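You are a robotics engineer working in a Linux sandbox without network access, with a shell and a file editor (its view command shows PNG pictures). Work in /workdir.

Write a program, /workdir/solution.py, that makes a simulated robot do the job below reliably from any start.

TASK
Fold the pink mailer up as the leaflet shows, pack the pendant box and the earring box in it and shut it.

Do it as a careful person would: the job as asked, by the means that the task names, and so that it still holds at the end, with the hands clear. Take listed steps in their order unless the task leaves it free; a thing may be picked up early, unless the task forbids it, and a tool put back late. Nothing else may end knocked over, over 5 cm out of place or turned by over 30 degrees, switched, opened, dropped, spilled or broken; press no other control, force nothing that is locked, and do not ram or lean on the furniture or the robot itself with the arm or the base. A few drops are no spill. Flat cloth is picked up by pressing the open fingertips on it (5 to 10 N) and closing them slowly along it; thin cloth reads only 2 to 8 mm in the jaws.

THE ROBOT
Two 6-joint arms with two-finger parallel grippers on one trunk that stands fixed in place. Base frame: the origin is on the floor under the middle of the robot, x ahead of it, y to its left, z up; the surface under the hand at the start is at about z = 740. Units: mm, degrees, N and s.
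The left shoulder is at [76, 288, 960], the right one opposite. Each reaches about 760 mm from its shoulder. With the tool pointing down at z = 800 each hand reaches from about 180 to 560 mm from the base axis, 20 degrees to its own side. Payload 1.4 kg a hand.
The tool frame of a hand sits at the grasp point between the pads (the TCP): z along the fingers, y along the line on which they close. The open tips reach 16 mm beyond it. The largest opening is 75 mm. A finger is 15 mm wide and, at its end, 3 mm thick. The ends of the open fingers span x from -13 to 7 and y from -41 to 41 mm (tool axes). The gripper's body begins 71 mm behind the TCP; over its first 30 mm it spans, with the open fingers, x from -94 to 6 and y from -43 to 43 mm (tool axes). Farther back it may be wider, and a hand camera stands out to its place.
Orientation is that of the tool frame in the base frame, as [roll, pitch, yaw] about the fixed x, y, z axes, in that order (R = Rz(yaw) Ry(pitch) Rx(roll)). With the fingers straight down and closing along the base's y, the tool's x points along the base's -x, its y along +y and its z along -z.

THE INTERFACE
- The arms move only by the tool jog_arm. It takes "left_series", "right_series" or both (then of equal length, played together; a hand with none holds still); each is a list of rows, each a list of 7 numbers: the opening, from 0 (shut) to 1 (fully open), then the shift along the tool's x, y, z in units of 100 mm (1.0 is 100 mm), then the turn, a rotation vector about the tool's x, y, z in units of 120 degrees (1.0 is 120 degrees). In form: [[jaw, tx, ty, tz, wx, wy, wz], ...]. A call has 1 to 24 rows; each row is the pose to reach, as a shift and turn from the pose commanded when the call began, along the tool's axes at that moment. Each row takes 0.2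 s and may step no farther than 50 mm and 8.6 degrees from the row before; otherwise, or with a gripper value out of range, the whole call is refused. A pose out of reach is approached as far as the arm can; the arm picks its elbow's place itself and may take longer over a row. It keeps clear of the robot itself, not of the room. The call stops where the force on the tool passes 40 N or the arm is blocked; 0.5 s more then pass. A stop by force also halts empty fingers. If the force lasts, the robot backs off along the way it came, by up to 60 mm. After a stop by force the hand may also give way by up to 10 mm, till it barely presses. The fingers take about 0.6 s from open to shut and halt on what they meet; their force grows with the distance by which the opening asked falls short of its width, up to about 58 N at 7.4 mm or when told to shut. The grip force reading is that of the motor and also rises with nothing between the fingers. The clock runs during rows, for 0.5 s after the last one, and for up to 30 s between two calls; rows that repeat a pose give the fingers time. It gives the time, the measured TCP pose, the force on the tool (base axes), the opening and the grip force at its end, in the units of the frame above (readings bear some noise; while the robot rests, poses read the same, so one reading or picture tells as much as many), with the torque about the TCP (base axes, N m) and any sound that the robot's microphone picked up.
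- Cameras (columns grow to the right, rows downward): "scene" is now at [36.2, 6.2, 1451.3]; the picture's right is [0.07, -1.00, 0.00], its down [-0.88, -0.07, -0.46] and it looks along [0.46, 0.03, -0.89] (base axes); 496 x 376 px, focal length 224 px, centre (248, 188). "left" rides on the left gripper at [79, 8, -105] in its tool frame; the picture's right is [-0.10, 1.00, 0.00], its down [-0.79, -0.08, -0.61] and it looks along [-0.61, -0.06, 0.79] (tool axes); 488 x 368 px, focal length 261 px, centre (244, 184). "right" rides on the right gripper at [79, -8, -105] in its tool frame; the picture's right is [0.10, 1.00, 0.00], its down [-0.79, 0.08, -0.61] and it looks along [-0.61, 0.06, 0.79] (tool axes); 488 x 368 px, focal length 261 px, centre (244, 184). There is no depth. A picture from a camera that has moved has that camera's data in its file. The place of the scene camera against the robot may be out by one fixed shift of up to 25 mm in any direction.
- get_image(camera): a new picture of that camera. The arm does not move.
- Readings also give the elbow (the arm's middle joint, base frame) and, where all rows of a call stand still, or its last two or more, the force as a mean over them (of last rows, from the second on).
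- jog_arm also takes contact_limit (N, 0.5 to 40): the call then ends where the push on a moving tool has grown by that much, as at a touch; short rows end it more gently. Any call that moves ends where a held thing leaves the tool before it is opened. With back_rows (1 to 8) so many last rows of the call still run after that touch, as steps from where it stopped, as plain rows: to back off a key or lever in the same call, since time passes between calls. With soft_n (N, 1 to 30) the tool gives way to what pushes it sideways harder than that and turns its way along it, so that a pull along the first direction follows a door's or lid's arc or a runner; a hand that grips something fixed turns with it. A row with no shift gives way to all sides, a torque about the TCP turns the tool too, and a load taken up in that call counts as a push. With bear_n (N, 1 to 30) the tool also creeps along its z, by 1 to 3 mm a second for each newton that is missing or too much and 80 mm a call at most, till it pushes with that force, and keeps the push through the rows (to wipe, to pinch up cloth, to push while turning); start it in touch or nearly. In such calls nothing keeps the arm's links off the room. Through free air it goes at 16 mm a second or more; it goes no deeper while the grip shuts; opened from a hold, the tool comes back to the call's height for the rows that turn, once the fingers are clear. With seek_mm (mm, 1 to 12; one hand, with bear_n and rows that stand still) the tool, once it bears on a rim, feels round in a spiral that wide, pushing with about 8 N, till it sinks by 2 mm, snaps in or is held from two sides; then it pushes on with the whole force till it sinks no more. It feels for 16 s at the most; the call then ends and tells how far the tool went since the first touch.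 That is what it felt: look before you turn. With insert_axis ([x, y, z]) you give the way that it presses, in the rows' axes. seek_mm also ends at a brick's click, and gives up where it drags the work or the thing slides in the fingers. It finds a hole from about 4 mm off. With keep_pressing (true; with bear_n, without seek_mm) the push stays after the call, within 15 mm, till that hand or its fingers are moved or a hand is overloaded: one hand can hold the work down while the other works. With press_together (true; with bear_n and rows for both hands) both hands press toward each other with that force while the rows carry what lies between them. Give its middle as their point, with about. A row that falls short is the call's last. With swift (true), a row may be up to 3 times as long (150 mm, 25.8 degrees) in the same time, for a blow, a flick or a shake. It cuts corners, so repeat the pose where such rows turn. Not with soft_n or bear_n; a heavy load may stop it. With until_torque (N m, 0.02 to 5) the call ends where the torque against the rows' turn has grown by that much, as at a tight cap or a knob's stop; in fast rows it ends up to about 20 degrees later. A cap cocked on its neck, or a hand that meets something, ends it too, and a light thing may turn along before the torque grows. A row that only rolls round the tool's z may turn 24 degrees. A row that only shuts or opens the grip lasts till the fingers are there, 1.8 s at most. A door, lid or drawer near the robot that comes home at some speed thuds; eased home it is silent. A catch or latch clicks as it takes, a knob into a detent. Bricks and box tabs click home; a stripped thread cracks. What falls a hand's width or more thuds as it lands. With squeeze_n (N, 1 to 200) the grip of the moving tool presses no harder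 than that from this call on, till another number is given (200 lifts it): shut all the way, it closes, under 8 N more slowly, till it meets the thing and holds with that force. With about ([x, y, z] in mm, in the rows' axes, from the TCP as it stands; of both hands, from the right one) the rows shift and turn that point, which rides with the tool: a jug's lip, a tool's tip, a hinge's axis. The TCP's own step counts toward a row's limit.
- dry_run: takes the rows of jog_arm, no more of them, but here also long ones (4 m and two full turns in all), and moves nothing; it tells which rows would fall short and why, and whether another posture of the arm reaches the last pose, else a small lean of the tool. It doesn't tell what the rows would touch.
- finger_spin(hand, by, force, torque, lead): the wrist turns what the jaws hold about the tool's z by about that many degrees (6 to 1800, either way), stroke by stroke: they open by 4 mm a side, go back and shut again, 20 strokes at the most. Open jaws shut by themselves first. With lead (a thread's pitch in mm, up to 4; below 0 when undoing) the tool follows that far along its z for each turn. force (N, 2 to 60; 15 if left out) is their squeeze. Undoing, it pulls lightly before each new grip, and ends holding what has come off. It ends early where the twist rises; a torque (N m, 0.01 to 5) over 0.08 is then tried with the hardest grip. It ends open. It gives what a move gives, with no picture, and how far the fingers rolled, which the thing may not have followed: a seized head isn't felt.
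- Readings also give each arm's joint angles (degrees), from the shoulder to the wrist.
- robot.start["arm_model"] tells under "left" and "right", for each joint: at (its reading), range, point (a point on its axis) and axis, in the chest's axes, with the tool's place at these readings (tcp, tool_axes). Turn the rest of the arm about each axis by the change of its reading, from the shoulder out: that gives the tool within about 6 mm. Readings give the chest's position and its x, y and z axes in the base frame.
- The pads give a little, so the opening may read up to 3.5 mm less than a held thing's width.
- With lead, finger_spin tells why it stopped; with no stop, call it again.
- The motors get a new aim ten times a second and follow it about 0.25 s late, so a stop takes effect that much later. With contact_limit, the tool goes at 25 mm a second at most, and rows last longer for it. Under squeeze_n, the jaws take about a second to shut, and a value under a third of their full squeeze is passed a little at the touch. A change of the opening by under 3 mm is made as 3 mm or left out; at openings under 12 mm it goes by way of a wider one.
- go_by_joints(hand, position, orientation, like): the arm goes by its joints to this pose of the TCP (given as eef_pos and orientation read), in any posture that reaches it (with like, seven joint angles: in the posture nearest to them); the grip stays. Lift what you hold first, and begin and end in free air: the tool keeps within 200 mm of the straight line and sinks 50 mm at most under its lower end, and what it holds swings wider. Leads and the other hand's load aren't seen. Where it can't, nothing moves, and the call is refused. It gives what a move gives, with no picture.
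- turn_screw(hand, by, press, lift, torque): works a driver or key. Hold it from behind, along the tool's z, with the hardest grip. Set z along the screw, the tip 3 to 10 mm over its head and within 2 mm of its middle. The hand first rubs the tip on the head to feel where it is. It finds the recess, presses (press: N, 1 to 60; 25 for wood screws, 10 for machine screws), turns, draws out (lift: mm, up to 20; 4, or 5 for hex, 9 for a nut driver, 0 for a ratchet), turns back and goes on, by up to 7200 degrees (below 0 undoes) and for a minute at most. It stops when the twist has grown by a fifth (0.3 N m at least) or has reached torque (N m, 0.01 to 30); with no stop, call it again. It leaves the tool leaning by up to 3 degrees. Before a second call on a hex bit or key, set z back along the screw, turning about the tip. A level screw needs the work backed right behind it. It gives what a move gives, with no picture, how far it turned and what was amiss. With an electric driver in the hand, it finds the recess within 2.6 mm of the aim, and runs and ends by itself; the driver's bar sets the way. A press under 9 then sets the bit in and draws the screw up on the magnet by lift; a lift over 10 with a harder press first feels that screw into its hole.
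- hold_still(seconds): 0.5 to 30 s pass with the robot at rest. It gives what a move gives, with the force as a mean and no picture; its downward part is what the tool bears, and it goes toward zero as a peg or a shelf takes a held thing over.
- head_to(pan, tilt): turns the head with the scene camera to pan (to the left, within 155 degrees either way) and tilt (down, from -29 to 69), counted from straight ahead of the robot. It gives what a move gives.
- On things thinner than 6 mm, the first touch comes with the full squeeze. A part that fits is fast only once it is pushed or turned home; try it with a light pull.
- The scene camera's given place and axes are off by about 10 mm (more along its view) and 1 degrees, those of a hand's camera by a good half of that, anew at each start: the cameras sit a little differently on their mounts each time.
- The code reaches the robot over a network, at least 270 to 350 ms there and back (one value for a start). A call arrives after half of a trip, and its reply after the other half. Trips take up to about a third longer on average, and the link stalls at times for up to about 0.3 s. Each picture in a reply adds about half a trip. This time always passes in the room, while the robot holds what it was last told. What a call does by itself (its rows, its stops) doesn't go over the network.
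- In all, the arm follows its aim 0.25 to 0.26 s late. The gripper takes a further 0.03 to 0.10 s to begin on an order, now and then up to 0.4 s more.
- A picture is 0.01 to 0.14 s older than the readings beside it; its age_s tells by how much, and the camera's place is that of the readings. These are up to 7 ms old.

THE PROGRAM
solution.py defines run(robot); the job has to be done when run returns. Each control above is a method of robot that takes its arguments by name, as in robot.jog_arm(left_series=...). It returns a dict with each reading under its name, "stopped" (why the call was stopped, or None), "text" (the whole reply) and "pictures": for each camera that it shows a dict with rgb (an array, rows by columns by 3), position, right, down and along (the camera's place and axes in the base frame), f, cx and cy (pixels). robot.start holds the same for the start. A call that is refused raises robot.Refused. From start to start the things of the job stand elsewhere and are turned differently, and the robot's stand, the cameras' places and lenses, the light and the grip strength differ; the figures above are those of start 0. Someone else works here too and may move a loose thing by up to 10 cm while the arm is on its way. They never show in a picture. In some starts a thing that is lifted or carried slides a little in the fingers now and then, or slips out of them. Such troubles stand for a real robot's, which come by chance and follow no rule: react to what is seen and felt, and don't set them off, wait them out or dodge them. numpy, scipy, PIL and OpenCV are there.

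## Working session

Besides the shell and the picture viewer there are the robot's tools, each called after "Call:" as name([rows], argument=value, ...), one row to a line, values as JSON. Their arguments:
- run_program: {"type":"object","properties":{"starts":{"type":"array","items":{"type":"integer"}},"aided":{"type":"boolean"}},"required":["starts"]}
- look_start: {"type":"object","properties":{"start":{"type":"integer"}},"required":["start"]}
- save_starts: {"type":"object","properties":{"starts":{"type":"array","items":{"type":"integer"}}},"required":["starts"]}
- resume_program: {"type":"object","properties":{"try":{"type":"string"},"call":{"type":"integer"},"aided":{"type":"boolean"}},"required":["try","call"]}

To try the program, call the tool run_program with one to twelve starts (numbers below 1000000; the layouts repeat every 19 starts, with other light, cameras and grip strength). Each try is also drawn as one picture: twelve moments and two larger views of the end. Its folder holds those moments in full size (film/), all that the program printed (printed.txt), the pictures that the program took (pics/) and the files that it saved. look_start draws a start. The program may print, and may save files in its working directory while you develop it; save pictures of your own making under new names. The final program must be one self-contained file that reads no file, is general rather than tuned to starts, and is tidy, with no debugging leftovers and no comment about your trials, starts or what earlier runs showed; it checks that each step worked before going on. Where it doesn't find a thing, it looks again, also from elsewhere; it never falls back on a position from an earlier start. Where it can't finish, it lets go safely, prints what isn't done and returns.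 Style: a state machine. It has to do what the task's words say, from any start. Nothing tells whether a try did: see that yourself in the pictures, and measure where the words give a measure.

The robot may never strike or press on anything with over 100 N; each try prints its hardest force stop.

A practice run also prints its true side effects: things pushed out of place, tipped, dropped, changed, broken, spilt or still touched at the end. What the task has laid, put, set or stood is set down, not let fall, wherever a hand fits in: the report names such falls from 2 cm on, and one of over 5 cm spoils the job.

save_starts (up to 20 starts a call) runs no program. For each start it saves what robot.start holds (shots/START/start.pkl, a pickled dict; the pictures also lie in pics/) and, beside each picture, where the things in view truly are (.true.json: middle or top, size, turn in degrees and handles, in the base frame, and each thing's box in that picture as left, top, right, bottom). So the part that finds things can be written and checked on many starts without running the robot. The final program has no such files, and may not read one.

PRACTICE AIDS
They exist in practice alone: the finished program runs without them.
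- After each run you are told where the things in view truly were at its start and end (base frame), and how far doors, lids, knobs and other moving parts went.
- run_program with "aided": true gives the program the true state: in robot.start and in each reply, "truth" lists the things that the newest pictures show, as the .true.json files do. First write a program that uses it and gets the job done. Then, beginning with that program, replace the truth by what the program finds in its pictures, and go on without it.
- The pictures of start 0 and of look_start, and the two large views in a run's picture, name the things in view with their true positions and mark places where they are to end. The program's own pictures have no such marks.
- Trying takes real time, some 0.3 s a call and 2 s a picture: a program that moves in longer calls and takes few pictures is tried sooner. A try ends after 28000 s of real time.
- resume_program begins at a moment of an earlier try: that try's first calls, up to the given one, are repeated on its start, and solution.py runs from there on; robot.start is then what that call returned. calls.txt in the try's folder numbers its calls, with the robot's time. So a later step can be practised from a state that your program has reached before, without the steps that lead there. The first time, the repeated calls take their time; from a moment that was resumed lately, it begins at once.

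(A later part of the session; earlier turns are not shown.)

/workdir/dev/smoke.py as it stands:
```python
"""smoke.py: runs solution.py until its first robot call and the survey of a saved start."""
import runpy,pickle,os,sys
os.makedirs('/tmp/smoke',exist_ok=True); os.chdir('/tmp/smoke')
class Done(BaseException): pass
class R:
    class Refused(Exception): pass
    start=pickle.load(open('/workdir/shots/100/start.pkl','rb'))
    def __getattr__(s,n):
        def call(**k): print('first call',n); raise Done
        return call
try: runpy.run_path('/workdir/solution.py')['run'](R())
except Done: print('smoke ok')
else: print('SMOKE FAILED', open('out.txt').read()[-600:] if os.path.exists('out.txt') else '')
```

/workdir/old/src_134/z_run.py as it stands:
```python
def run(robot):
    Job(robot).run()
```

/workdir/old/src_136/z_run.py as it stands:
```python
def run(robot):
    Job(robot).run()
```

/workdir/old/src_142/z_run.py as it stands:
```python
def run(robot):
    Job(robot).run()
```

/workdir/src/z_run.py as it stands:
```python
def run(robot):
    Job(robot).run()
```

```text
start 75: the program ran to its end; ended at 1427 s after 596 calls; force stops 0; side effects: none; picture: runs/142_start75/film.png
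truly, at the start (base frame, mm): pink mailer middle [346.0, 238.0, 741.0], turned -70.0 degrees; pendant box middle [419.0, -123.0, 757.0], turned -19.0 degrees; pink mailer inside top [350.0, 239.0, 743.0], turned -70.0 degrees; earring box middle [385.0, -223.0, 757.0], turned -19.0 degrees; pink mailer front wall middle [266.0, 209.0, 741.0], turned to 0.0 degrees (shut 90.0, open 0.0); pink mailer left outer wall middle [306.0, 351.0, 741.0], turned to -0.0 degrees (shut 90.0, open 0.0); pink mailer left front ear middle [230.0, 312.0, 741.0], turned to -0.0 degrees (shut 90.0, open 0.0); pink mailer back wall middle [427.0, 267.0, 741.0], turned to -0.0 degrees (shut 90.0, open 0.0); pink mailer left wall top middle [294.0, 384.0, 741.0], turned to 0.0 degrees (shut 90.0, open 0.0); pink mailer right front ear middle [304.0, 107.0, 741.0], turned to -0.0 degrees (shut 90.0, open 0.0); pink mailer left back ear middle [389.0, 369.0, 741.0], turned to 0.0 degrees (shut 90.0, open 0.0); pink mailer right outer wall middle [387.0, 125.0, 741.0], turned to -0.0 degrees (shut 90.0, open 0.0); pink mailer right back ear middle [462.0, 164.0, 741.0], turned to 0.0 degrees (shut 90.0, open 0.0); pink mailer left inner wall middle [282.0, 416.0, 741.0], turned to 0.0 degrees (shut 90.0, open 0.0); pink mailer right wall top middle [398.0, 92.0, 741.0], turned to 0.0 degrees (shut 90.0, open 0.0); order board middle [403.0, -171.0, 744.0], turned -19.0 degrees
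truly, at the end (base frame, mm): pink mailer left wall top middle [436.0, 191.0, 805.0], turned to 82.7 degrees (shut 90.0, open 0.0); pink mailer left outer wall middle [436.0, 194.0, 773.0], turned to 89.6 degrees (shut 90.0, open 0.0); pink mailer left inner wall middle [436.0, 187.0, 774.0], turned to 96.6 degrees (shut 90.0, open 0.0); pink mailer left lid wing middle [437.0, 180.0, 779.0], turned to 95.1 degrees (shut 90.0, open 0.0); order board middle [403.0, -171.0, 744.0], turned -19.0 degrees; pink mailer lid middle [435.0, 106.0, 802.0], turned to 91.3 degrees (shut 90.0, open 0.0); pink mailer front wall middle [381.0, 106.0, 773.0], turned to 89.3 degrees (shut 90.0, open 0.0); pink mailer back wall middle [488.0, 105.0, 773.0], turned to 91.0 degrees (shut 90.0, open 0.0); pink mailer right wall top middle [434.0, 20.0, 805.0], turned to 85.8 degrees (shut 90.0, open 0.0); pink mailer right inner wall middle [434.0, 24.0, 774.0], turned to 93.5 degrees (shut 90.0, open 0.0); pink mailer right outer wall middle [434.0, 17.0, 773.0], turned to 89.6 degrees (shut 90.0, open 0.0)
truly, parts that move: pink mailer front wall turns from 90 (shut) to 0 (open) degrees: 0 at the start, 0 to 89.7 on the way, 89.3 at the end; pink mailer left outer wall turns from 90 (shut) to 0 (open) degrees: -0 at the start, -0 to 90.4 on the way, 89.6 at the end; pink mailer left front ear turns from 90 (shut) to 0 (open) degrees: -0 at the start, -1.5 to 169.4 on the way, 89.5 at the end; pink mailer back wall turns from 90 (shut) to 0 (open) degrees: -0 at the start, -0.1 to 162.4 on the way, 91 at the end; pink mailer left wall top turns from 90 (shut) to 0 (open) degrees: 0 at the start, 0 to 99 on the way, 82.7 at the end; pink mailer right front ear turns from 90 (shut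) to 0 (open) degrees: -0 at the start, -0 to 163.3 on the way, 89.5 at the end; pink mailer left back ear turns from 90 (shut) to 0 (open) degrees: 0 at the start, -78.1 to 168.1 on the way, 89.5 at the end; pink mailer right outer wall turns from 90 (shut) to 0 (open) degrees: -0 at the start, -0.6 to 90.4 on the way, 89.6 at the end

start 76: the program ran to its end; ended at 1505 s after 615 calls; force stops 0; side effects: none; picture: runs/142_start76/film.png
truly, at the start (base frame, mm): pink mailer middle [287.0, 135.0, 741.0], turned -109.0 degrees; pendant box middle [367.0, -197.0, 757.0], turned 11.0 degrees; pink mailer inside top [291.0, 134.0, 743.0], turned -109.0 degrees; earring box middle [387.0, -300.0, 757.0], turned 11.0 degrees; pink mailer back wall middle [368.0, 107.0, 741.0], turned to -0.0 degrees (shut 90.0, open 0.0); pink mailer right back ear middle [332.0, 5.0, 741.0], turned to 0.0 degrees (shut 90.0, open 0.0); pink mailer right outer wall middle [248.0, 21.0, 741.0], turned to -0.0 degrees (shut 90.0, open 0.0); pink mailer front wall middle [207.0, 162.0, 741.0], turned to 0.0 degrees (shut 90.0, open 0.0); pink mailer left back ear middle [402.0, 210.0, 741.0], turned to 0.0 degrees (shut 90.0, open 0.0); pink mailer left outer wall middle [326.0, 248.0, 741.0], turned to -0.0 degrees (shut 90.0, open 0.0); pink mailer lid middle [448.0, 80.0, 741.0], turned to -0.0 degrees (shut 90.0, open 0.0); pink mailer right wall top middle [237.0, -12.0, 741.0], turned to 0.0 degrees (shut 90.0, open 0.0); pink mailer right front ear middle [172.0, 59.0, 741.0], turned to -0.0 degrees (shut 90.0, open 0.0); pink mailer right lid wing middle [415.0, -15.0, 741.0], turned to 0.0 degrees (shut 90.0, open 0.0); pink mailer left front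 ear middle [243.0, 265.0, 741.0], turned to -0.0 degrees (shut 90.0, open 0.0); pink mailer left wall top middle [338.0, 281.0, 741.0], turned to 0.0 degrees (shut 90.0, open 0.0)
truly, at the end (base frame, mm): order board middle [376.0, -246.0, 744.0], turned 11.0 degrees; pink mailer left wall top middle [417.0, 194.0, 805.0], turned to 81.5 degrees (shut 90.0, open 0.0); pink mailer left outer wall middle [416.0, 197.0, 773.0], turned to 89.6 degrees (shut 90.0, open 0.0); pink mailer left inner wall middle [417.0, 190.0, 775.0], turned to 97.8 degrees (shut 90.0, open 0.0); pink mailer left lid wing middle [418.0, 184.0, 779.0], turned to 94.0 degrees (shut 90.0, open 0.0); pink mailer lid middle [422.0, 109.0, 802.0], turned to 91.3 degrees (shut 90.0, open 0.0); pink mailer front wall middle [367.0, 106.0, 773.0], turned to 89.4 degrees (shut 90.0, open 0.0); pink mailer tuck flap middle [370.0, 106.0, 772.0], turned to 88.3 degrees (shut 90.0, open 0.0); pink mailer back wall middle [475.0, 112.0, 773.0], turned to 91.0 degrees (shut 90.0, open 0.0); pink mailer right wall top middle [427.0, 24.0, 805.0], turned to 87.3 degrees (shut 90.0, open 0.0); pink mailer right inner wall middle [427.0, 27.0, 774.0], turned to 92.5 degrees (shut 90.0, open 0.0); pink mailer right outer wall middle [427.0, 21.0, 773.0], turned to 89.6 degrees (shut 90.0, open 0.0)
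truly, parts that move: pink mailer back wall turns from 90 (shut) to 0 (open) degrees: -0 at the start, -0.1 to 162.6 on the way, 91 at the end; pink mailer right back ear turns from 90 (shut) to 0 (open) degrees: 0 at the start, -78.8 to 158.2 on the way, 90.1 at the end; pink mailer right outer wall turns from 90 (shut) to 0 (open) degrees: -0 at the start, -0.9 to 90.4 on the way, 89.6 at the end; pink mailer front wall turns from 90 (shut) to 0 (open) degrees: 0 at the start, 0 to 89.8 on the way, 89.4 at the end; pink mailer left back ear turns from 90 (shut) to 0 (open) degrees: 0 at the start, -78.8 to 168 on the way, 89.5 at the end; pink mailer left outer wall turns from 90 (shut) to 0 (open) degrees: -0 at the start, -0 to 90.4 on the way, 89.6 at the end; pink mailer lid turns from 90 (shut) to 0 (open) degrees: -0 at the start, -21.5 to 91.5 on the way, 91.3 at the end; pink mailer right wall top turns from 90 (shut) to 0 (open) degrees: 0 at the start, -0.7 to 98.8 on the way, 87.3 at the end

start 77: the program ran to its end; ended at 1516 s after 628 calls; force stops 0; side effects: none; picture: runs/142_start77/film.png
truly, at the start (base frame, mm): pink mailer middle [397.0, 191.0, 741.0], turned -118.0 degrees; pendant box middle [495.0, -201.0, 757.0], turned 164.0 degrees; pink mailer inside top [400.0, 189.0, 743.0], turned -118.0 degrees; earring box middle [525.0, -101.0, 757.0], turned 164.0 degrees; pink mailer front wall middle [322.0, 232.0, 741.0], turned to 0.0 degrees (shut 90.0, open 0.0); pink mailer right front ear middle [271.0, 135.0, 741.0], turned to -0.0 degrees (shut 90.0, open 0.0); pink mailer left front ear middle [375.0, 327.0, 741.0], turned to -0.0 degrees (shut 90.0, open 0.0); pink mailer right outer wall middle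 [340.0, 86.0, 741.0], turned to -0.0 degrees (shut 90.0, open 0.0); pink mailer left outer wall middle [454.0, 297.0, 741.0], turned to -0.0 degrees (shut 90.0, open 0.0); pink mailer back wall middle [472.0, 151.0, 741.0], turned to -0.0 degrees (shut 90.0, open 0.0); pink mailer right wall top middle [323.0, 55.0, 741.0], turned to 0.0 degrees (shut 90.0, open 0.0); pink mailer right back ear middle [419.0, 56.0, 741.0], turned to 0.0 degrees (shut 90.0, open 0.0); pink mailer left wall top middle [470.0, 328.0, 741.0], turned to 0.0 degrees (shut 90.0, open 0.0); pink mailer right inner wall middle [307.0, 25.0, 741.0], turned to 0.0 degrees (shut 90.0, open 0.0); pink mailer left back ear middle [523.0, 247.0, 741.0], turned to 0.0 degrees (shut 90.0, open 0.0); pink mailer left inner wall middle [487.0, 358.0, 741.0], turned to 0.0 degrees (shut 90.0, open 0.0)
truly, at the end (base frame, mm): pink mailer left wall top middle [416.0, 196.0, 805.0], turned to 82.2 degrees (shut 90.0, open 0.0); pink mailer left outer wall middle [416.0, 199.0, 773.0], turned to 89.6 degrees (shut 90.0, open 0.0); pink mailer left inner wall middle [416.0, 192.0, 774.0], turned to 97.1 degrees (shut 90.0, open 0.0); pink mailer left lid wing middle [418.0, 186.0, 779.0], turned to 94.0 degrees (shut 90.0, open 0.0); pink mailer lid middle [422.0, 111.0, 802.0], turned to 91.3 degrees (shut 90.0, open 0.0); pink mailer front wall middle [367.0, 108.0, 773.0], turned to 89.3 degrees (shut 90.0, open 0.0); pink mailer tuck flap middle [370.0, 108.0, 772.0], turned to 88.3 degrees (shut 90.0, open 0.0); pink mailer back wall middle [474.0, 114.0, 773.0], turned to 91.0 degrees (shut 90.0, open 0.0); order board middle [509.0, -153.0, 744.0], turned 164.0 degrees; pink mailer right wall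 top middle [426.0, 26.0, 805.0], turned to 84.9 degrees (shut 90.0, open 0.0); pink mailer right inner wall middle [426.0, 29.0, 774.0], turned to 94.4 degrees (shut 90.0, open 0.0); pink mailer right outer wall middle [426.0, 22.0, 773.0], turned to 89.6 degrees (shut 90.0, open 0.0)
truly, parts that move: pink mailer front wall turns from 90 (shut) to 0 (open) degrees: 0 at the start, 0 to 89.7 on the way, 89.3 at the end; pink mailer right front ear turns from 90 (shut) to 0 (open) degrees: -0 at the start, -0 to 161.5 on the way, 90.1 at the end; pink mailer left front ear turns from 90 (shut) to 0 (open) degrees: -0 at the start, -1.5 to 168.5 on the way, 89.5 at the end; pink mailer right outer wall turns from 90 (shut) to 0 (open) degrees: -0 at the start, -0.8 to 90.4 on the way, 89.6 at the end; pink mailer left outer wall turns from 90 (shut) to 0 (open) degrees: -0 at the start, -0 to 90.4 on the way, 89.6 at the end; pink mailer back wall turns from 90 (shut) to 0 (open) degrees: -0 at the start, -0.1 to 162.5 on the way, 91 at the end; pink mailer right wall top turns from 90 (shut) to 0 (open) degrees: 0 at the start, -0.7 to 98.9 on the way, 84.9 at the end; pink mailer right back ear turns from 90 (shut) to 0 (open) degrees: 0 at the start, -78.4 to 155.3 on the way, 90 at the end

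start 78: the program ran to its end; ended at 1478 s after 624 calls; force stops 1, the hardest at 40 N; side effects: none; picture: runs/142_start78/film.png
truly, at the start (base frame, mm): pink mailer middle [387.0, 190.0, 741.0], turned -100.0 degrees; pendant box middle [508.0, -114.0, 757.0], turned -38.0 degrees; pink mailer inside top [391.0, 190.0, 743.0], turned -100.0 degrees; earring box middle [443.0, -197.0, 757.0], turned -38.0 degrees; pink mailer front wall middle [303.0, 204.0, 741.0], turned to 0.0 degrees (shut 90.0, open 0.0); pink mailer right front ear middle [286.0, 97.0, 741.0], turned to -0.0 degrees (shut 90.0, open 0.0); pink mailer left front ear middle [322.0, 311.0, 741.0], turned to -0.0 degrees (shut 90.0, open 0.0); pink mailer right outer wall middle [367.0, 72.0, 741.0], turned to -0.0 degrees (shut 90.0, open 0.0); pink mailer right wall top middle [361.0, 37.0, 741.0], turned to 0.0 degrees (shut 90.0, open 0.0); pink mailer left outer wall middle [407.0, 308.0, 741.0], turned to -0.0 degrees (shut 90.0, open 0.0); pink mailer back wall middle [471.0, 176.0, 741.0], turned to -0.0 degrees (shut 90.0, open 0.0); pink mailer right inner wall middle [355.0, 4.0, 741.0], turned to 0.0 degrees (shut 90.0, open 0.0); pink mailer left wall top middle [413.0, 343.0, 741.0], turned to 0.0 degrees (shut 90.0, open 0.0); pink mailer right back ear middle [452.0, 69.0, 741.0], turned to 0.0 degrees (shut 90.0, open 0.0); pink mailer left back ear middle [488.0, 283.0, 741.0], turned to 0.0 degrees (shut 90.0, open 0.0); pink mailer left inner wall middle [418.0, 377.0, 741.0], turned to 0.0 degrees (shut 90.0, open 0.0)
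truly, at the end (base frame, mm): pink mailer left wall top middle [412.0, 198.0, 805.0], turned to 81.8 degrees (shut 90.0, open 0.0); pink mailer left outer wall middle [412.0, 202.0, 773.0], turned to 89.6 degrees (shut 90.0, open 0.0); pink mailer left inner wall middle [412.0, 195.0, 775.0], turned to 97.5 degrees (shut 90.0, open 0.0); pink mailer left lid wing middle [414.0, 188.0, 779.0], turned to 95.8 degrees (shut 90.0, open 0.0); pink mailer lid middle [416.0, 113.0, 802.0], turned to 91.3 degrees (shut 90.0, open 0.0); pink mailer front wall middle [362.0, 111.0, 773.0], turned to 89.4 degrees (shut 90.0, open 0.0); pink mailer tuck flap middle [365.0, 111.0, 772.0], turned to 88.3 degrees (shut 90.0, open 0.0); order board middle [477.0, -153.0, 744.0], turned -38.0 degrees; pink mailer back wall middle [469.0, 116.0, 773.0], turned to 91.0 degrees (shut 90.0, open 0.0); pink mailer right wall top middle [420.0, 28.0, 805.0], turned to 85.9 degrees (shut 90.0, open 0.0); pink mailer right inner wall middle [420.0, 32.0, 774.0], turned to 93.4 degrees (shut 90.0, open 0.0); pink mailer right outer wall middle [420.0, 25.0, 773.0], turned to 89.6 degrees (shut 90.0, open 0.0)
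truly, parts that move: pink mailer front wall turns from 90 (shut) to 0 (open) degrees: 0 at the start, 0 to 89.7 on the way, 89.4 at the end; pink mailer right front ear turns from 90 (shut) to 0 (open) degrees: -0 at the start, -0 to 168.5 on the way, 89.5 at the end; pink mailer left front ear turns from 90 (shut) to 0 (open) degrees: -0 at the start, -1.5 to 167.7 on the way, 89.5 at the end; pink mailer right outer wall turns from 90 (shut) to 0 (open) degrees: -0 at the start, -1 to 90.4 on the way, 89.6 at the end; pink mailer right wall top turns from 90 (shut) to 0 (open) degrees: 0 at the start, -0.7 to 98.8 on the way, 85.9 at the end; pink mailer left outer wall turns from 90 (shut) to 0 (open) degrees: -0 at the start, -0 to 90.4 on the way, 89.6 at the end; pink mailer back wall turns from 90 (shut) to 0 (open) degrees: -0 at the start, -0.1 to 162.6 on the way, 91 at the end; pink mailer right inner wall turns from 90 (shut) to 0 (open) degrees: 0 at the start, -0.1 to 110.8 on the way, 93.4 at the end

start 79: the program ran to its end; ended at 1487 s after 627 calls; force stops 0; side effects: none; picture: runs/142_start79/film.png
truly, at the start (base frame, mm): pink mailer middle [364.0, 71.0, 741.0], turned -100.0 degrees; pendant box middle [474.0, -262.0, 757.0], turned -111.0 degrees; pink mailer inside top [368.0, 70.0, 743.0], turned -100.0 degrees; earring box middle [376.0, -224.0, 757.0], turned -111.0 degrees; pink mailer front wall middle [280.0, 85.0, 741.0], turned to 0.0 degrees (shut 90.0, open 0.0); pink mailer left front ear middle [300.0, 192.0, 741.0], turned to -0.0 degrees (shut 90.0, open 0.0); pink mailer left outer wall middle [384.0, 189.0, 741.0], turned to -0.0 degrees (shut 90.0, open 0.0); pink mailer right front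 ear middle [262.0, -22.0, 741.0], turned to -0.0 degrees (shut 90.0, open 0.0); pink mailer back wall middle [448.0, 56.0, 741.0], turned to -0.0 degrees (shut 90.0, open 0.0); pink mailer left wall top middle [390.0, 223.0, 741.0], turned to 0.0 degrees (shut 90.0, open 0.0); pink mailer right outer wall middle [343.0, -48.0, 741.0], turned to -0.0 degrees (shut 90.0, open 0.0); pink mailer left back ear middle [465.0, 163.0, 741.0], turned to 0.0 degrees (shut 90.0, open 0.0); pink mailer left inner wall middle [396.0, 257.0, 741.0], turned to 0.0 degrees (shut 90.0, open 0.0); pink mailer right wall top middle [337.0, -82.0, 741.0], turned to 0.0 degrees (shut 90.0, open 0.0); pink mailer right back ear middle [428.0, -51.0, 741.0], turned to 0.0 degrees (shut 90.0, open 0.0); pink mailer right inner wall middle [331.0, -116.0, 741.0], turned to 0.0 degrees (shut 90.0, open 0.0)
truly, at the end (base frame, mm): pink mailer left wall top middle [419.0, 198.0, 805.0], turned to 83.3 degrees (shut 90.0, open 0.0); order board middle [428.0, -244.0, 744.0], turned -111.0 degrees; pink mailer left outer wall middle [419.0, 202.0, 773.0], turned to 89.6 degrees (shut 90.0, open 0.0); pink mailer left inner wall middle [419.0, 195.0, 774.0], turned to 96.0 degrees (shut 90.0, open 0.0); pink mailer left lid wing middle [421.0, 188.0, 779.0], turned to 95.4 degrees (shut 90.0, open 0.0); pink mailer lid middle [424.0, 113.0, 802.0], turned to 91.3 degrees (shut 90.0, open 0.0); pink mailer front wall middle [369.0, 111.0, 773.0], turned to 89.4 degrees (shut 90.0, open 0.0); pink mailer tuck flap middle [372.0, 111.0, 772.0], turned to 88.3 degrees (shut 90.0, open 0.0); pink mailer back wall middle [477.0, 116.0, 773.0], turned to 91.0 degrees (shut 90.0, open 0.0); pink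 mailer right wall top middle [428.0, 28.0, 805.0], turned to 87.8 degrees (shut 90.0, open 0.0); pink mailer right inner wall middle [428.0, 32.0, 774.0], turned to 92.3 degrees (shut 90.0, open 0.0)
truly, parts that move: pink mailer front wall turns from 90 (shut) to 0 (open) degrees: 0 at the start, 0 to 90.3 on the way, 89.4 at the end; pink mailer left front ear turns from 90 (shut) to 0 (open) degrees: -0 at the start, -1.5 to 170.4 on the way, 89.5 at the end; pink mailer left outer wall turns from 90 (shut) to 0 (open) degrees: -0 at the start, -0 to 90.4 on the way, 89.6 at the end; pink mailer right front ear turns from 90 (shut) to 0 (open) degrees: -0 at the start, -0 to 162.6 on the way, 89.5 at the end; pink mailer back wall turns from 90 (shut) to 0 (open) degrees: -0 at the start, -0.1 to 162.5 on the way, 91 at the end; pink mailer left wall top turns from 90 (shut) to 0 (open) degrees: 0 at the start, -0.1 to 99.1 on the way, 83.3 at the end; pink mailer right outer wall turns from 90 (shut) to 0 (open) degrees: -0 at the start, -0.7 to 90.4 on the way, 89.6 at the end; pink mailer left back ear turns from 90 (shut) to 0 (open) degrees: 0 at the start, -78.2 to 168.9 on the way, 89.5 at the end

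start 80: the program ran to its end; ended at 1510 s after 620 calls; force stops 0; side effects: none; picture: runs/142_start80/film.png
truly, at the start (base frame, mm): pink mailer middle [424.0, -25.0, 741.0], turned -105.0 degrees; pendant box middle [517.0, -282.0, 757.0], turned -56.0 degrees; pink mailer inside top [428.0, -26.0, 743.0], turned -105.0 degrees; earring box middle [430.0, -341.0, 757.0], turned -56.0 degrees; pink mailer right inner wall middle [376.0, -208.0, 741.0], turned to 0.0 degrees (shut 90.0, open 0.0); pink mailer right wall top middle [384.0, -175.0, 741.0], turned to 0.0 degrees (shut 90.0, open 0.0); pink mailer right outer wall middle [393.0, -141.0, 741.0], turned to -0.0 degrees (shut 90.0, open 0.0); pink mailer right front ear middle [315.0, -109.0, 741.0], turned to -0.0 degrees (shut 90.0, open 0.0); order board middle [476.0, -310.0, 744.0], turned -56.0 degrees; pink mailer right back ear middle [477.0, -152.0, 741.0], turned to 0.0 degrees (shut 90.0, open 0.0); pink mailer front wall middle [341.0, -3.0, 741.0], turned to 0.0 degrees (shut 90.0, open 0.0); pink mailer right lid wing middle [562.0, -165.0, 741.0], turned to 0.0 degrees (shut 90.0, open 0.0); pink mailer back wall middle [507.0, -47.0, 741.0], turned to -0.0 degrees (shut 90.0, open 0.0); pink mailer left inner wall middle [472.0, 158.0, 741.0], turned to 0.0 degrees (shut 90.0, open 0.0); pink mailer left front ear middle [370.0, 101.0, 741.0], turned to -0.0 degrees (shut 90.0, open 0.0); pink mailer lid middle [588.0, -68.0, 741.0], turned to -0.0 degrees (shut 90.0, open 0.0)
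truly, at the end (base frame, mm): order board middle [476.0, -310.0, 744.0], turned -56.0 degrees; pink mailer left wall top middle [428.0, 200.0, 805.0], turned to 82.7 degrees (shut 90.0, open 0.0); pink mailer left outer wall middle [428.0, 204.0, 773.0], turned to 89.6 degrees (shut 90.0, open 0.0); pink mailer left inner wall middle [428.0, 197.0, 774.0], turned to 96.6 degrees (shut 90.0, open 0.0); pink mailer left lid wing middle [429.0, 190.0, 779.0], turned to 95.5 degrees (shut 90.0, open 0.0); pink mailer lid middle [430.0, 115.0, 802.0], turned to 91.3 degrees (shut 90.0, open 0.0); pink mailer front wall middle [375.0, 114.0, 773.0], turned to 89.3 degrees (shut 90.0, open 0.0); pink mailer tuck flap middle [378.0, 114.0, 772.0], turned to 88.3 degrees (shut 90.0, open 0.0); pink mailer back wall middle [483.0, 116.0, 773.0], turned to 91.0 degrees (shut 90.0, open 0.0); pink mailer right wall top middle [431.0, 30.0, 805.0], turned to 90.1 degrees (shut 90.0, open 0.0); pink mailer right inner wall middle [431.0, 34.0, 774.0], turned to 89.2 degrees (shut 90.0, open 0.0); pink mailer right outer wall middle [431.0, 27.0, 773.0], turned to 89.6 degrees (shut 90.0, open 0.0)
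truly, parts that move: pink mailer right inner wall turns from 90 (shut) to 0 (open) degrees: 0 at the start, 0 to 106.3 on the way, 89.2 at the end; pink mailer right wall top turns from 90 (shut) to 0 (open) degrees: 0 at the start, -0.6 to 98.9 on the way, 90.1 at the end; pink mailer right outer wall turns from 90 (shut) to 0 (open) degrees: -0 at the start, -0.6 to 90.4 on the way, 89.6 at the end; pink mailer right front ear turns from 90 (shut) to 0 (open) degrees: -0 at the start, -0 to 165.6 on the way, 89.5 at the end; pink mailer right back ear turns from 90 (shut) to 0 (open) degrees: 0 at the start, -76.8 to 158.8 on the way, 89.5 at the end; pink mailer front wall turns from 90 (shut) to 0 (open) degrees: 0 at the start, 0 to 89.8 on the way, 89.3 at the end; pink mailer right lid wing turns from 90 (shut) to 0 (open) degrees: 0 at the start, -1.4 to 172 on the way, 95.8 at the end; pink mailer back wall turns from 90 (shut) to 0 (open) degrees: -0 at the start, -0.1 to 162 on the way, 91 at the end

start 81: the program ran to its end; ended at 1610 s after 672 calls; force stops 0; side effects: none; picture: runs/142_start81/film.png
truly, at the start (base frame, mm): pink mailer middle [367.0, 188.0, 741.0], turned -124.0 degrees; pendant box middle [294.0, -219.0, 757.0], turned 175.0 degrees; pink mailer inside top [370.0, 186.0, 743.0], turned -124.0 degrees; earring box middle [304.0, -114.0, 757.0], turned 175.0 degrees; order board middle [299.0, -169.0, 744.0], turned 175.0 degrees; pink mailer front wall middle [296.0, 235.0, 741.0], turned to 0.0 degrees (shut 90.0, open 0.0); pink mailer right inner wall middle [262.0, 31.0, 741.0], turned to 0.0 degrees (shut 90.0, open 0.0); pink mailer right wall top middle [281.0, 59.0, 741.0], turned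 to 0.0 degrees (shut 90.0, open 0.0); pink mailer left front ear middle [357.0, 325.0, 741.0], turned to -0.0 degrees (shut 90.0, open 0.0); pink mailer right front ear middle [237.0, 144.0, 741.0], turned to -0.0 degrees (shut 90.0, open 0.0); pink mailer left outer wall middle [434.0, 288.0, 741.0], turned to -0.0 degrees (shut 90.0, open 0.0); pink mailer right outer wall middle [300.0, 88.0, 741.0], turned to -0.0 degrees (shut 90.0, open 0.0); pink mailer back wall middle [438.0, 141.0, 741.0], turned to -0.0 degrees (shut 90.0, open 0.0); pink mailer right back ear middle [377.0, 51.0, 741.0], turned to 0.0 degrees (shut 90.0, open 0.0); pink mailer left wall top middle [453.0, 317.0, 741.0], turned to 0.0 degrees (shut 90.0, open 0.0); pink mailer left back ear middle [497.0, 232.0, 741.0], turned to 0.0 degrees (shut 90.0, open 0.0)
truly, at the end (base frame, mm): pink mailer left wall top middle [431.0, 194.0, 805.0], turned to 83.3 degrees (shut 90.0, open 0.0); pink mailer left outer wall middle [431.0, 197.0, 773.0], turned to 89.6 degrees (shut 90.0, open 0.0); pink mailer left inner wall middle [432.0, 190.0, 774.0], turned to 96.0 degrees (shut 90.0, open 0.0); pink mailer left lid wing middle [433.0, 183.0, 779.0], turned to 96.0 degrees (shut 90.0, open 0.0); order board middle [299.0, -169.0, 744.0], turned 175.0 degrees; pink mailer lid middle [434.0, 109.0, 802.0], turned to 91.3 degrees (shut 90.0, open 0.0); pink mailer front wall middle [379.0, 108.0, 773.0], turned to 89.4 degrees (shut 90.0, open 0.0); pink mailer tuck flap middle [382.0, 108.0, 772.0], turned to 88.3 degrees (shut 90.0, open 0.0); pink mailer back wall middle [487.0, 110.0, 773.0], turned to 91.0 degrees (shut 90.0, open 0.0); pink mailer right wall top middle [435.0, 24.0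, 805.0], turned to 85.3 degrees (shut 90.0, open 0.0); pink mailer right inner wall middle [435.0, 28.0, 774.0], turned to 94.0 degrees (shut 90.0, open 0.0); pink mailer right outer wall middle [435.0, 20.0, 773.0], turned to 89.6 degrees (shut 90.0, open 0.0)
truly, parts that move: pink mailer front wall turns from 90 (shut) to 0 (open) degrees: 0 at the start, 0 to 89.8 on the way, 89.4 at the end; pink mailer right inner wall turns from 90 (shut) to 0 (open) degrees: 0 at the start, 0 to 111.3 on the way, 94 at the end; pink mailer right wall top turns from 90 (shut) to 0 (open) degrees: 0 at the start, -0.6 to 98.7 on the way, 85.3 at the end; pink mailer left front ear turns from 90 (shut) to 0 (open) degrees: -0 at the start, -1.3 to 169.8 on the way, 89.5 at the end; pink mailer right front ear turns from 90 (shut) to 0 (open) degrees: -0 at the start, -0 to 162.8 on the way, 89.5 at the end; pink mailer left outer wall turns from 90 (shut) to 0 (open) degrees: -0 at the start, -0 to 90.4 on the way, 89.6 at the end; pink mailer right outer wall turns from 90 (shut) to 0 (open) degrees: -0 at the start, -0.8 to 90.4 on the way, 89.6 at the end; pink mailer back wall turns from 90 (shut) to 0 (open) degrees: -0 at the start, -0.1 to 156.1 on the way, 91 at the end

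start 82: the program ran to its end; ended at 1677 s after 673 calls; force stops 0; side effects: none; picture: runs/142_start82/film.png
truly, at the start (base frame, mm): pink mailer middle [494.0, 218.0, 741.0], turned -101.0 degrees; pendant box middle [577.0, -188.0, 757.0], turned 157.0 degrees; pink mailer inside top [498.0, 217.0, 743.0], turned -101.0 degrees; earring box middle [618.0, -91.0, 757.0], turned 157.0 degrees; pink mailer front wall middle [411.0, 234.0, 741.0], turned to 0.0 degrees (shut 90.0, open 0.0); pink mailer right front ear middle [392.0, 127.0, 741.0], turned to -0.0 degrees (shut 90.0, open 0.0); pink mailer left front ear middle [432.0, 341.0, 741.0], turned to -0.0 degrees (shut 90.0, open 0.0); pink mailer right outer wall middle [472.0, 100.0, 741.0], turned to -0.0 degrees (shut 90.0, open 0.0); pink mailer right wall top middle [466.0, 66.0, 741.0], turned to 0.0 degrees (shut 90.0, open 0.0); pink mailer left outer wall middle [517.0, 336.0, 741.0], turned to -0.0 degrees (shut 90.0, open 0.0); pink mailer right inner wall middle [460.0, 32.0, 741.0], turned to 0.0 degrees (shut 90.0, open 0.0); pink mailer left wall top middle [523.0, 370.0, 741.0], turned to 0.0 degrees (shut 90.0, open 0.0); pink mailer back wall middle [579.0, 202.0, 741.0], turned to -0.0 degrees (shut 90.0, open 0.0); pink mailer right back ear middle [557.0, 96.0, 741.0], turned to 0.0 degrees (shut 90.0, open 0.0); pink mailer left inner wall middle [529.0, 404.0, 741.0], turned to 0.0 degrees (shut 90.0, open 0.0); pink mailer left back ear middle [597.0, 310.0, 741.0], turned to 0.0 degrees (shut 90.0, open 0.0)
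truly, at the end (base frame, mm): pink mailer left wall top middle [419.0, 201.0, 805.0], turned to 82.4 degrees (shut 90.0, open 0.0); pink mailer left outer wall middle [418.0, 204.0, 773.0], turned to 89.6 degrees (shut 90.0, open 0.0); pink mailer left inner wall middle [419.0, 197.0, 774.0], turned to 96.9 degrees (shut 90.0, open 0.0); pink mailer left lid wing middle [420.0, 190.0, 779.0], turned to 96.2 degrees (shut 90.0, open 0.0); pink mailer lid middle [422.0, 116.0, 802.0], turned to 91.4 degrees (shut 90.0, open 0.0); pink mailer front wall middle [367.0, 114.0, 773.0], turned to 89.4 degrees (shut 90.0, open 0.0); pink mailer tuck flap middle [370.0, 114.0, 772.0], turned to 88.2 degrees (shut 90.0, open 0.0); pink mailer back wall middle [475.0, 117.0, 773.0], turned to 91.0 degrees (shut 90.0, open 0.0); pink mailer right wall top middle [424.0, 31.0, 805.0], turned to 85.8 degrees (shut 90.0, open 0.0); pink mailer right inner wall middle [424.0, 34.0, 774.0], turned to 93.9 degrees (shut 90.0, open 0.0); pink mailer right outer wall middle [424.0, 27.0, 773.0], turned to 89.6 degrees (shut 90.0, open 0.0); order board middle [597.0, -142.0, 744.0], turned 157.0 degrees
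truly, parts that move: pink mailer front wall turns from 90 (shut) to 0 (open) degrees: 0 at the start, -0.2 to 89.8 on the way, 89.4 at the end; pink mailer right front ear turns from 90 (shut) to 0 (open) degrees: -0 at the start, -0 to 162.1 on the way, 89.5 at the end; pink mailer left front ear turns from 90 (shut) to 0 (open) degrees: -0 at the start, -1.5 to 166.2 on the way, 89.5 at the end; pink mailer right outer wall turns from 90 (shut) to 0 (open) degrees: -0 at the start, -0.2 to 90.4 on the way, 89.6 at the end; pink mailer right wall top turns from 90 (shut) to 0 (open) degrees: 0 at the start, -0.7 to 98.8 on the way, 85.8 at the end; pink mailer left outer wall turns from 90 (shut) to 0 (open) degrees: -0 at the start, -0.2 to 90.4 on the way, 89.6 at the end; pink mailer right inner wall turns from 90 (shut) to 0 (open) degrees: 0 at the start, 0 to 111 on the way, 93.9 at the end; pink mailer left wall top turns from 90 (shut) to 0 (open) degrees: 0 at the start, 0 to 99.2 on the way, 82.4 at the end

start 202: the program ran to its end; ended at 1518 s after 631 calls; force stops 0; side effects: none; picture: runs/142_start202/film.png
truly, at the start (base frame, mm): pink mailer middle [290.0, 248.0, 741.0], turned -66.0 degrees; pendant box middle [371.0, -163.0, 757.0], turned -172.0 degrees; pink mailer inside top [293.0, 249.0, 743.0], turned -66.0 degrees; earring box middle [357.0, -59.0, 757.0], turned -172.0 degrees; pink mailer back wall middle [368.0, 282.0, 741.0], turned to -0.0 degrees (shut 90.0, open 0.0); pink mailer front wall middle [212.0, 213.0, 741.0], turned to 0.0 degrees (shut 90.0, open 0.0); pink mailer right outer wall middle [338.0, 138.0, 741.0], turned to -0.0 degrees (shut 90.0, open 0.0); pink mailer right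 back ear middle [410.0, 182.0, 741.0], turned to 0.0 degrees (shut 90.0, open 0.0); pink mailer left outer wall middle [242.0, 358.0, 741.0], turned to -0.0 degrees (shut 90.0, open 0.0); pink mailer left back ear middle [323.0, 381.0, 741.0], turned to 0.0 degrees (shut 90.0, open 0.0); pink mailer right front ear middle [256.0, 114.0, 741.0], turned to -0.0 degrees (shut 90.0, open 0.0); pink mailer right wall top middle [352.0, 106.0, 741.0], turned to 0.0 degrees (shut 90.0, open 0.0); pink mailer lid middle [445.0, 315.0, 741.0], turned to -0.0 degrees (shut 90.0, open 0.0); pink mailer left wall top middle [228.0, 390.0, 741.0], turned to 0.0 degrees (shut 90.0, open 0.0); pink mailer right lid wing middle [485.0, 224.0, 741.0], turned to 0.0 degrees (shut 90.0, open 0.0); pink mailer right inner wall middle [365.0, 74.0, 741.0], turned to 0.0 degrees (shut 90.0, open 0.0)
truly, at the end (base frame, mm): pink mailer middle [426.0, 113.0, 741.0], turned -89.0 degrees; pink mailer left wall top middle [424.0, 198.0, 805.0], turned to 82.8 degrees (shut 90.0, open 0.0); pink mailer left outer wall middle [424.0, 201.0, 773.0], turned to 89.6 degrees (shut 90.0, open 0.0); pink mailer left inner wall middle [424.0, 194.0, 774.0], turned to 96.5 degrees (shut 90.0, open 0.0); pink mailer left lid wing middle [426.0, 187.0, 779.0], turned to 95.5 degrees (shut 90.0, open 0.0); pink mailer lid middle [426.0, 113.0, 802.0], turned to 91.3 degrees (shut 90.0, open 0.0); pink mailer front wall middle [371.0, 112.0, 773.0], turned to 89.3 degrees (shut 90.0, open 0.0); pink mailer tuck flap middle [374.0, 112.0, 772.0], turned to 88.2 degrees (shut 90.0, open 0.0); order board middle [364.0, -114.0, 744.0], turned -172.0 degrees; pink mailer back wall middle [479.0, 114.0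, 773.0], turned to 91.0 degrees (shut 90.0, open 0.0); pink mailer right wall top middle [427.0, 28.0, 805.0], turned to 83.8 degrees (shut 90.0, open 0.0); pink mailer right inner wall middle [427.0, 31.0, 774.0], turned to 95.5 degrees (shut 90.0, open 0.0); mailer leaflet middle [740.0, 322.0, 873.0], turned -100.0 degrees; pink mailer right outer wall middle [427.0, 24.0, 773.0], turned to 89.6 degrees (shut 90.0, open 0.0)
truly, parts that move: pink mailer back wall turns from 90 (shut) to 0 (open) degrees: -0 at the start, -0.2 to 154.5 on the way, 91 at the end; pink mailer front wall turns from 90 (shut) to 0 (open) degrees: 0 at the start, 0 to 89.8 on the way, 89.3 at the end; pink mailer right outer wall turns from 90 (shut) to 0 (open) degrees: -0 at the start, -0.7 to 90.4 on the way, 89.6 at the end; pink mailer right back ear turns from 90 (shut) to 0 (open) degrees: 0 at the start, -48 to 160.1 on the way, 89.5 at the end; pink mailer left outer wall turns from 90 (shut) to 0 (open) degrees: -0 at the start, -0 to 90.4 on the way, 89.6 at the end; pink mailer left back ear turns from 90 (shut) to 0 (open) degrees: 0 at the start, -48 to 170.6 on the way, 89.5 at the end; pink mailer right front ear turns from 90 (shut) to 0 (open) degrees: -0 at the start, -0 to 165.3 on the way, 89.5 at the end; pink mailer right wall top turns from 90 (shut) to 0 (open) degrees: 0 at the start, -0.7 to 92.5 on the way, 83.8 at the end
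```

```bash
cd /workdir; cat dev/s.sh; bash dev/s.sh 142 | cut -c1-220
```

```text
#!/bin/bash
# s.sh run [context]: troubles of each try
cd /workdir; for R in $(ls -d runs/$1_* | sort -V); do echo "== $R: $(grep -E '^[0-9]+ ' $R/out.txt | tail -1 | cut -c1-60) $(tail -2 $R/out.txt | tr '\n' ' ' | cut -c1-110)"; python3 - $R/out.txt <<'P'
import sys,re,collections
last='';c=collections.Counter()
for l in open(sys.argv[1]):
    m=re.match(r'(\d+) (.*) \[call (\d+)',l)
    if m:
        c[m[2]]+=1
        if c[m[2]]>1+m[2].startswith('pack'): print('   again',m[1],m[2])
        last=m[1]
    elif re.match(r'Could|Traceback|\w*Error',l) or l.startswith('TEXT') and 'left the tool' not in l: print('  ',last,l.strip()[:150])
P
done
== runs/142_start72: 39 stand clear [call 627 t 1534 cpu 105] The mailer is folded, packed and shut. END cpu 104 wall 1621 calls 628 
   again 9 lift the front wall
== runs/142_start73: 39 stand clear [call 615 t 1498 cpu 101] The mailer is folded, packed and shut. END cpu 101 wall 1570 calls 616 
== runs/142_start74: 38 stand clear [call 598 t 1440 cpu 104] The mailer is folded, packed and shut. END cpu 103 wall 1477 calls 599 
== runs/142_start75: 39 stand clear [call 595 t 1422 cpu 107] The mailer is folded, packed and shut. END cpu 107 wall 1514 calls 596 
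== runs/142_start76: 40 stand clear [call 614 t 1499 cpu 104] The mailer is folded, packed and shut. END cpu 104 wall 1558 calls 615 
   again 8 move the mailer to work on the front wall
   27 Could not pack the earring box: the earring box is not where it was.
   again 30 pack the earring box
== runs/142_start77: 41 stand clear [call 627 t 1511 cpu 106] The mailer is folded, packed and shut. END cpu 106 wall 1606 calls 628 
   25 Could not put the pendant box in: the pendant box is not in the jaws.
   again 27 put the pendant box in
   again 28 pack the pendant box
== runs/142_start78: 39 stand clear [call 623 t 1473 cpu 115] The mailer is folded, packed and shut. END cpu 114 wall 1545 calls 624 
   3 TEXT 98 stopped in row 2 (left hand): the force on the tool passed its limit a []
   3 Could not hook the left lid wing: an arm stopped: stopped in row 2 (left hand): the force on the tool passed its limit at 40 N (the readings are from 
   6 Could not see how the mailer stands: the mailer does not look as expected.
   again 7 move the mailer to work on the front wall
== runs/142_start79: 40 stand clear [call 626 t 1482 cpu 106] The mailer is folded, packed and shut. END cpu 105 wall 1582 calls 627 
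   again 4 hook the left lid wing
== runs/142_start80: 39 stand clear [call 619 t 1505 cpu 103] The mailer is folded, packed and shut. END cpu 103 wall 1620 calls 620 
== runs/142_start81: 41 stand clear [call 671 t 1605 cpu 110] The mailer is folded, packed and shut. END cpu 110 wall 1673 calls 672 
   again 9 hook the right front ear
   again 10 lift the front wall
== runs/142_start82: 43 stand clear [call 672 t 1672 cpu 121] The mailer is folded, packed and shut. END cpu 121 wall 1708 calls 673 
   again 6 move the mailer to work on the back wall
   again 7 move the mailer to work on the back wall
   again 8 push the back wall up
== runs/142_start202: 40 stand clear [call 630 t 1514 cpu 106] The mailer is folded, packed and shut. END cpu 105 wall 1552 calls 631 
```

```bash
cd /workdir && sed -n '/^24 /,/^30 /p' runs/142_start77/out.txt | cut -c1-230; echo; sed -n '/^3 /,/^4 /p;/^6 /,/^8 /p' runs/142_start78/out.txt | cut -c1-230; sed -n 88,99p runs/142_start78/calls.txt | tr '\n' ';'
```

```text
24 pack the pendant box [call 417 t 1066 cpu 85]
box pendant box [488.2 -203.8 -16.5 8. ] true [489.1 -201.8 757. ] 164.0 0 local [ 70.2 -312.1 17. ]
box pendant box [485.6 -207.9 -16.5 8. ] true [489.1 -201.8 757. ] 164.0 0 local [ 67.6 -316.2 17. ]
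grip r 51.0
25 put the pendant box in [call 431 t 1097 cpu 86]
TEXT 433 stopped in row 12 (right hand): the held thing left the tool; the comm []
!! ['put_box', 'check_cargo']
Could not put the pendant box in: the pendant box is not in the jaws.
relocate 0.000/5 at [420. 109. -0.] off [-1. -3.3 -0.4]
look 0.000/67 at [422. 112. -0.] off [1.5 -0.1 -0.5] lw=-2
26 pack the pendant box [call 438 t 1119 cpu 88]
box pendant box [437.4 -193. -82.2 8. ] true [438.1 -191.8 757. ] 98.0 0 local [ 16.8 -304.7 17. ]
box pendant box [432.9 -192.7 -81.9 8. ] true [438.1 -191.8 757. ] 98.0 0 local [ 12.3 -304.4 17. ]
grip r 51.0
27 put the pendant box in [call 451 t 1143 cpu 89]
slip 4.0 [4. 0.6 -0.1]
box pendant box [427.9 141.3 90.1 3. ] true [428.1 140.2 809. ] 91.0 3 local [6. 30. 12.]
look 0.000/62 at [421. 114. -1.] off [2.4 -0.2 -0.3] lw=-2
28 pack the pendant box [call 472 t 1175 cpu 90]
box pendant box [427.9 139. 90.1 3. ] true [426.1 140.2 752. ] 91.0 0 local [6.1 25.5 12. ]
29 pack the earring box [call 474 t 1181 cpu 90]
box earring box [516.6 -99.2 -106. 8. ] true [519.1 -101.8 757. ] 164.0 0 local [101. -210.4 17. ]
box earring box [515.6 -103.6 -16. 8. ] true [519.1 -101.8 757. ] 164.0 0 local [100.2 -214.8 17. ]
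grip r 47.0
30 put the earring box in [call 487 t 1214 cpu 91]

3 hook the left lid wing [call 86 t 243 cpu 29]
grip l 71.8
TEXT 98 stopped in row 2 (left hand): the force on the tool passed its limit a []
left q [10. 62. 0. 63. 62. 111. 10.] from [ 8. 60. 66. 58. 105. 7.] to [11. 68. 65. 54. 108. 13.] at [481.3, 278.4, 772.1] F [1.9, -0.1, 0.1] rows 2
!! ['hook', 'move', 'move', 'jog']
Could not hook the left lid wing: an arm stopped: stopped in row 2 (left hand): the force on the tool passed its limit at 40 N (the readings are from after the stop); the commanded pose is now the measured one.
relocate 0.002/91 at [308. 185. 0.] off [1.6 0.6 0.1]
resync l [-0.2 -0.1 -1.1 1.9 0.8 -0.6]
look 0.000/40 0.000/39 at [308. 186. -0.] off [1.5 1.2 -0.2] lw=9
4 lift the back wall [call 106 t 279 cpu 31]
6 move the mailer to work on the front wall [call 152 t 395 cpu 39]
look 0.217/127 0.216/88 0.302/61 at [360. 195. 2.] off [37.9 31.7 7.7] bw=70(66) lw=22
!! ['inspect', 'look', 'look']
Could not see how the mailer stands: the mailer does not look as expected.
relocate 0.002/109 at [323. 161. -6.] off [0.9 -2.6 -0.3]
look 0.000/95 0.000/97 0.000/61 at [323. 164. -6.] off [1. 0.5 0.1] bw=66 lw=21 rfe=2
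7 move the mailer to work on the front wall [call 179 t 461 cpu 51]
look 0.000/109 at [383. 187. -1.] off [0. -0.8 -0.3] bw=64 lw=21 rfe=2
8 hook the right front ear [call 192 t 496 cpu 52]
88 246.0 s get_image;89 247.6 s jog_arm;90 248.6 s jog_arm;91 250.7 s jog_arm;92 252.3 s jog_arm;93 258.1 s jog_arm;94 260.2 s jog_arm;95 263.0 s jog_arm;96 264.8 s jog_arm;97 266.2 s jog_arm;98 267.7 s jog_arm;99 268.9 s jog_arm;
```

```bash
cd /workdir && cat src/j_pack.py
```

```text
# ---------------------------------------------------------------- packing

SLOTS = {"pendant box": (6, 30), "earring box": (6, -32.5)}  # where the boxes go, in the mailer's frame
OVER_SLOT = (-26, 0, 115)  # from where a box is brought in, clear of the open lid
HOVER = 60 * EZ            # from where it is lowered
BOX_SQUEEZE = 20
MOST_SLIP = 14  # a box that lies farther off in the jaws is put back and taken anew


@dataclass
class Cargo:
    """A box in a hand."""
    hand: str
    name: str
    source: tuple      # the place and axes of the fingertips where they took it
    put: Aim           # the aim at which it lies in its slot
    slip: float = 0.0  # how far it lies ahead of its intended place in the jaws


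class Packing(Folds):
    """Finds the boxes, and lays them in the mailer."""

    def __init__(self, robot):
        super().__init__(robot)
        self.packed = set()
        self.cargo = None

    def floor_at(self, point):
        if (np.abs(self.mailer.local(point)[:2]) < (HALF_LENGTH, HALF_WIDTH)).all():
            return CARD
        return SIZES["board"][2] if "board" in self.blocks and self.blocks["board"].bears(point) else 0

    def pick_out(self, view, block, reach):
        """Notes the box, if the view shows it within `reach` mm of this place."""
        block, score = find_block(view, block, reach)
        if score > 1.1:
            self.note(find_block(view, replace(block, floor=self.floor_at(block.centre)), 12)[0])
        return score > 1.1

    def look_down(self, hand, block, reach):
        arm = self.arms[hand]
        postures = self.viewpoints(hand, block.centre, (200, 260, 320), POSES[::2])
        sight = arm.camera(postures)[0] - block.centre
        slant = atan2(norm(sight[:, :2]), sight[:, 2])
        self.swing(hand, postures[np.argmin(np.maximum(slant, 10) + norm((postures - arm.q) * EFFORT) / 15)], arm.jaw)
        return self.pick_out(self.view(hand), block, reach)

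    def find_box(self, hand, name):
        """Looks for a box where it was last seen, in the mailer, and then all over the table."""
        if name in self.blocks and self.look_down(hand, self.blocks[name], 120):
            return
        if self.look_down(hand, Block(name, self.mailer.x, self.mailer.y, 0, CARD), 80):
            return
        self.park(hand)
        for pan, tilt in HEAD_POSES[1:] + HEAD_POSES[:1]:
            self.robot.head_to(pan=pan, tilt=tilt)
            glimpsed = self.pick_out(self.view("scene"), Block(name, 420, 0, 0, 0), 380)
            if glimpsed and self.look_down(hand, self.blocks[name], 60):
                return
        raise Trouble(f"the {name} is nowhere in sight")

    def in_its_slot(self, name):
        block = self.blocks[name]
        corners = self.mailer.local(block.frame.world(block.face(0, 100)))
        return norm(corners.mean(0)[:2] - SLOTS[name]) < 20 and (np.abs(corners[:, :2]) < (HALF_LENGTH, 80)).all()

    def plan_box(self, hand, block):
        """Aims over the box, at the box and at its slot, with the hand leaning alike at all of them."""
        (width, length, _), options = SIZES[block.name], []
        centre = self.mailer.local(block.centre) * [1, 1, 0] + (block.floor + 3.5) * EZ
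        for yaw, lean in itertools.product(range(90, 450, 90 if width == length else 180), (20, 26, 32, 38, 44)):
            axes, spin = tool(180, lean, 180), turn((block.yaw + yaw - self.mailer.yaw) * EZ)
            put = Aim(vec(*SLOTS[block.name], CARD + 3.5) - 5 * EX, axes, width + 4, point=corner(axes, -EZ) * EX)
            take = Aim(centre - 5 * spin[:, 0], spin @ axes, OPEN, point=put.point)
            over = take.moved(85 * EZ) if block.floor == CARD else take.moved(22 * EZ).drawn_back(32)
            options.append([over, take, put.moved(OVER_SLOT), put.moved(HOVER + 8 * EX), put])
        things = self.things
        self.things = {name: thing for name, thing in things.items() if name not in (block.name, "board")}
        try:
            over, take, *_, put = self.best(hand, options)
        finally:
            self.things = things
        return over, take, put

    def take_box(self, hand, name):
        self.find_box(hand, name)
        if self.in_its_slot(name):
            return self.packed.add(name)
        block = self.blocks[name]
        over, take, put = self.plan_box(hand, block)
        self.travel(hand, over)
        if not self.pick_out(self.view(hand), block, 20) or norm(self.blocks[name].centre - block.centre) > 8:
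            raise Trouble(f"the {name} is not where it was")
        take = take.moved((self.blocks[name].centre - block.centre) @ self.mailer.axes * [1, 1, 0])
        self.move(**{hand: [take.moved(22 * EZ)]})
        self.settle(hand, 1.5)
        self.move(step=6, **{hand: [take]})
        self.settle(hand, 1.5)
        self.grip(hand, 0, BOX_SQUEEZE)
        self.cargo, self.arms[hand].load = Cargo(hand, name, take.tip(self.mailer), put), 50
        self.things.pop(name, None)
        self.check_cargo()
        self.move(step=8, **{hand: [take.moved(22 * EZ, jaw=0), replace(over, jaw=0)]})
        self.check_cargo()

    def check_cargo(self):
        hand, name = self.cargo.hand, self.cargo.name
        if abs(self.arms[hand].opening - SIZES[name][0] + 1) > 4:
            self.cargo, self.arms[hand].load = None, 0
            self.grip(hand, OPEN)
            raise Trouble(f"the {name} is not in the jaws")

    def measure_slip(self):
        """Finds the box's place in the jaws by where its near edge shows against the mailer."""
        hand, name, put = self.cargo.hand, self.cargo.name, self.cargo.put
        view, slips, (width, length, _) = self.view(hand), spread(0, 45, 1), SIZES[name]
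        edges = vec(*SLOTS[name], CARD + 1.5) + vec(slips[:, None] + 2.5 - length / 2, spread(0, width / 4, 1), 0)
        tip, axes = self.arms[hand].tip()
        pixels, _ = view.project(tip + ((edges - put.place) @ put.axes + put.point) @ axes.T)
        like_card = view.yellow if name == "pendant box" else view.pink / np.exp(view.shade)
        self.cargo.slip = slips[gaussian_filter1d(view.sample(like_card, pixels).mean(1), 2.5, order=1).argmin()]
        if abs(self.cargo.slip) > MOST_SLIP:
            raise Trouble(f"the {name} lies {abs(self.cargo.slip):.0f} mm off in the jaws")

    def put_box(self):
        hand, name, put = self.cargo.hand, self.cargo.name, self.cargo.put
        self.travel(hand, put.moved(OVER_SLOT, jaw=0))
        self.check_cargo()
        self.glance(hand)
        self.measure_slip()
        held = put.moved(-self.cargo.slip / 2 * EX, jaw=0)
        self.move(**{hand: [held.moved(HOVER)]})
        self.glance(hand)
        self.move(**{hand: [held.moved(HOVER)]})
        self.settle(hand, 1.5)
        self.check_cargo()
        self.move(step=8, **{hand: [held.moved(8 * EZ)]})
        self.settle(hand, 1.5)
        self.move(least=3, **{hand: [held.pushing(-2 * EZ)]})
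        self.cargo, self.arms[hand].load = None, 0
        self.note(Block(name, *self.mailer.world(vec(*SLOTS[name], 0))[:2], self.mailer.yaw + 90, CARD))
        self.grip(hand, put.jaw + 2)
        self.move(step=8, **{hand: [held.moved(HOVER, jaw=put.jaw + 2)]})

    def put_box_back(self):
        hand, (tip, axes) = self.cargo.hand, self.cargo.source
        ahead = heading(atan2(axes[1, 2], axes[0, 2]))
        aim = Aim(self.mailer.local(tip - self.cargo.slip * ahead), self.mailer.axes.T @ axes)
        self.travel(hand, aim.moved(45 * EZ))
        self.move(step=8, **{hand: [aim.moved(8 * EZ)]})
        self.settle(hand, 1.5)
        self.move(least=3, **{hand: [aim.pushing(-2 * EZ)]})
        self.cargo, self.arms[hand].load = None, 0
        self.grip(hand, OPEN)
        self.move(**{hand: [aim.moved(45 * EZ, jaw=OPEN)]})
```

```bash
cd /workdir && cat src/[a-y]_*.py src/z_run.py > solution.py && python3 dev/smoke.py && awk 'length>120' solution.py | wc -l && cp solution.py old/final_143.py && md5sum solution.py
```

```text
first call jog_arm
smoke ok
0
59f4a035baffb3528f639af785d1f58b  solution.py
```

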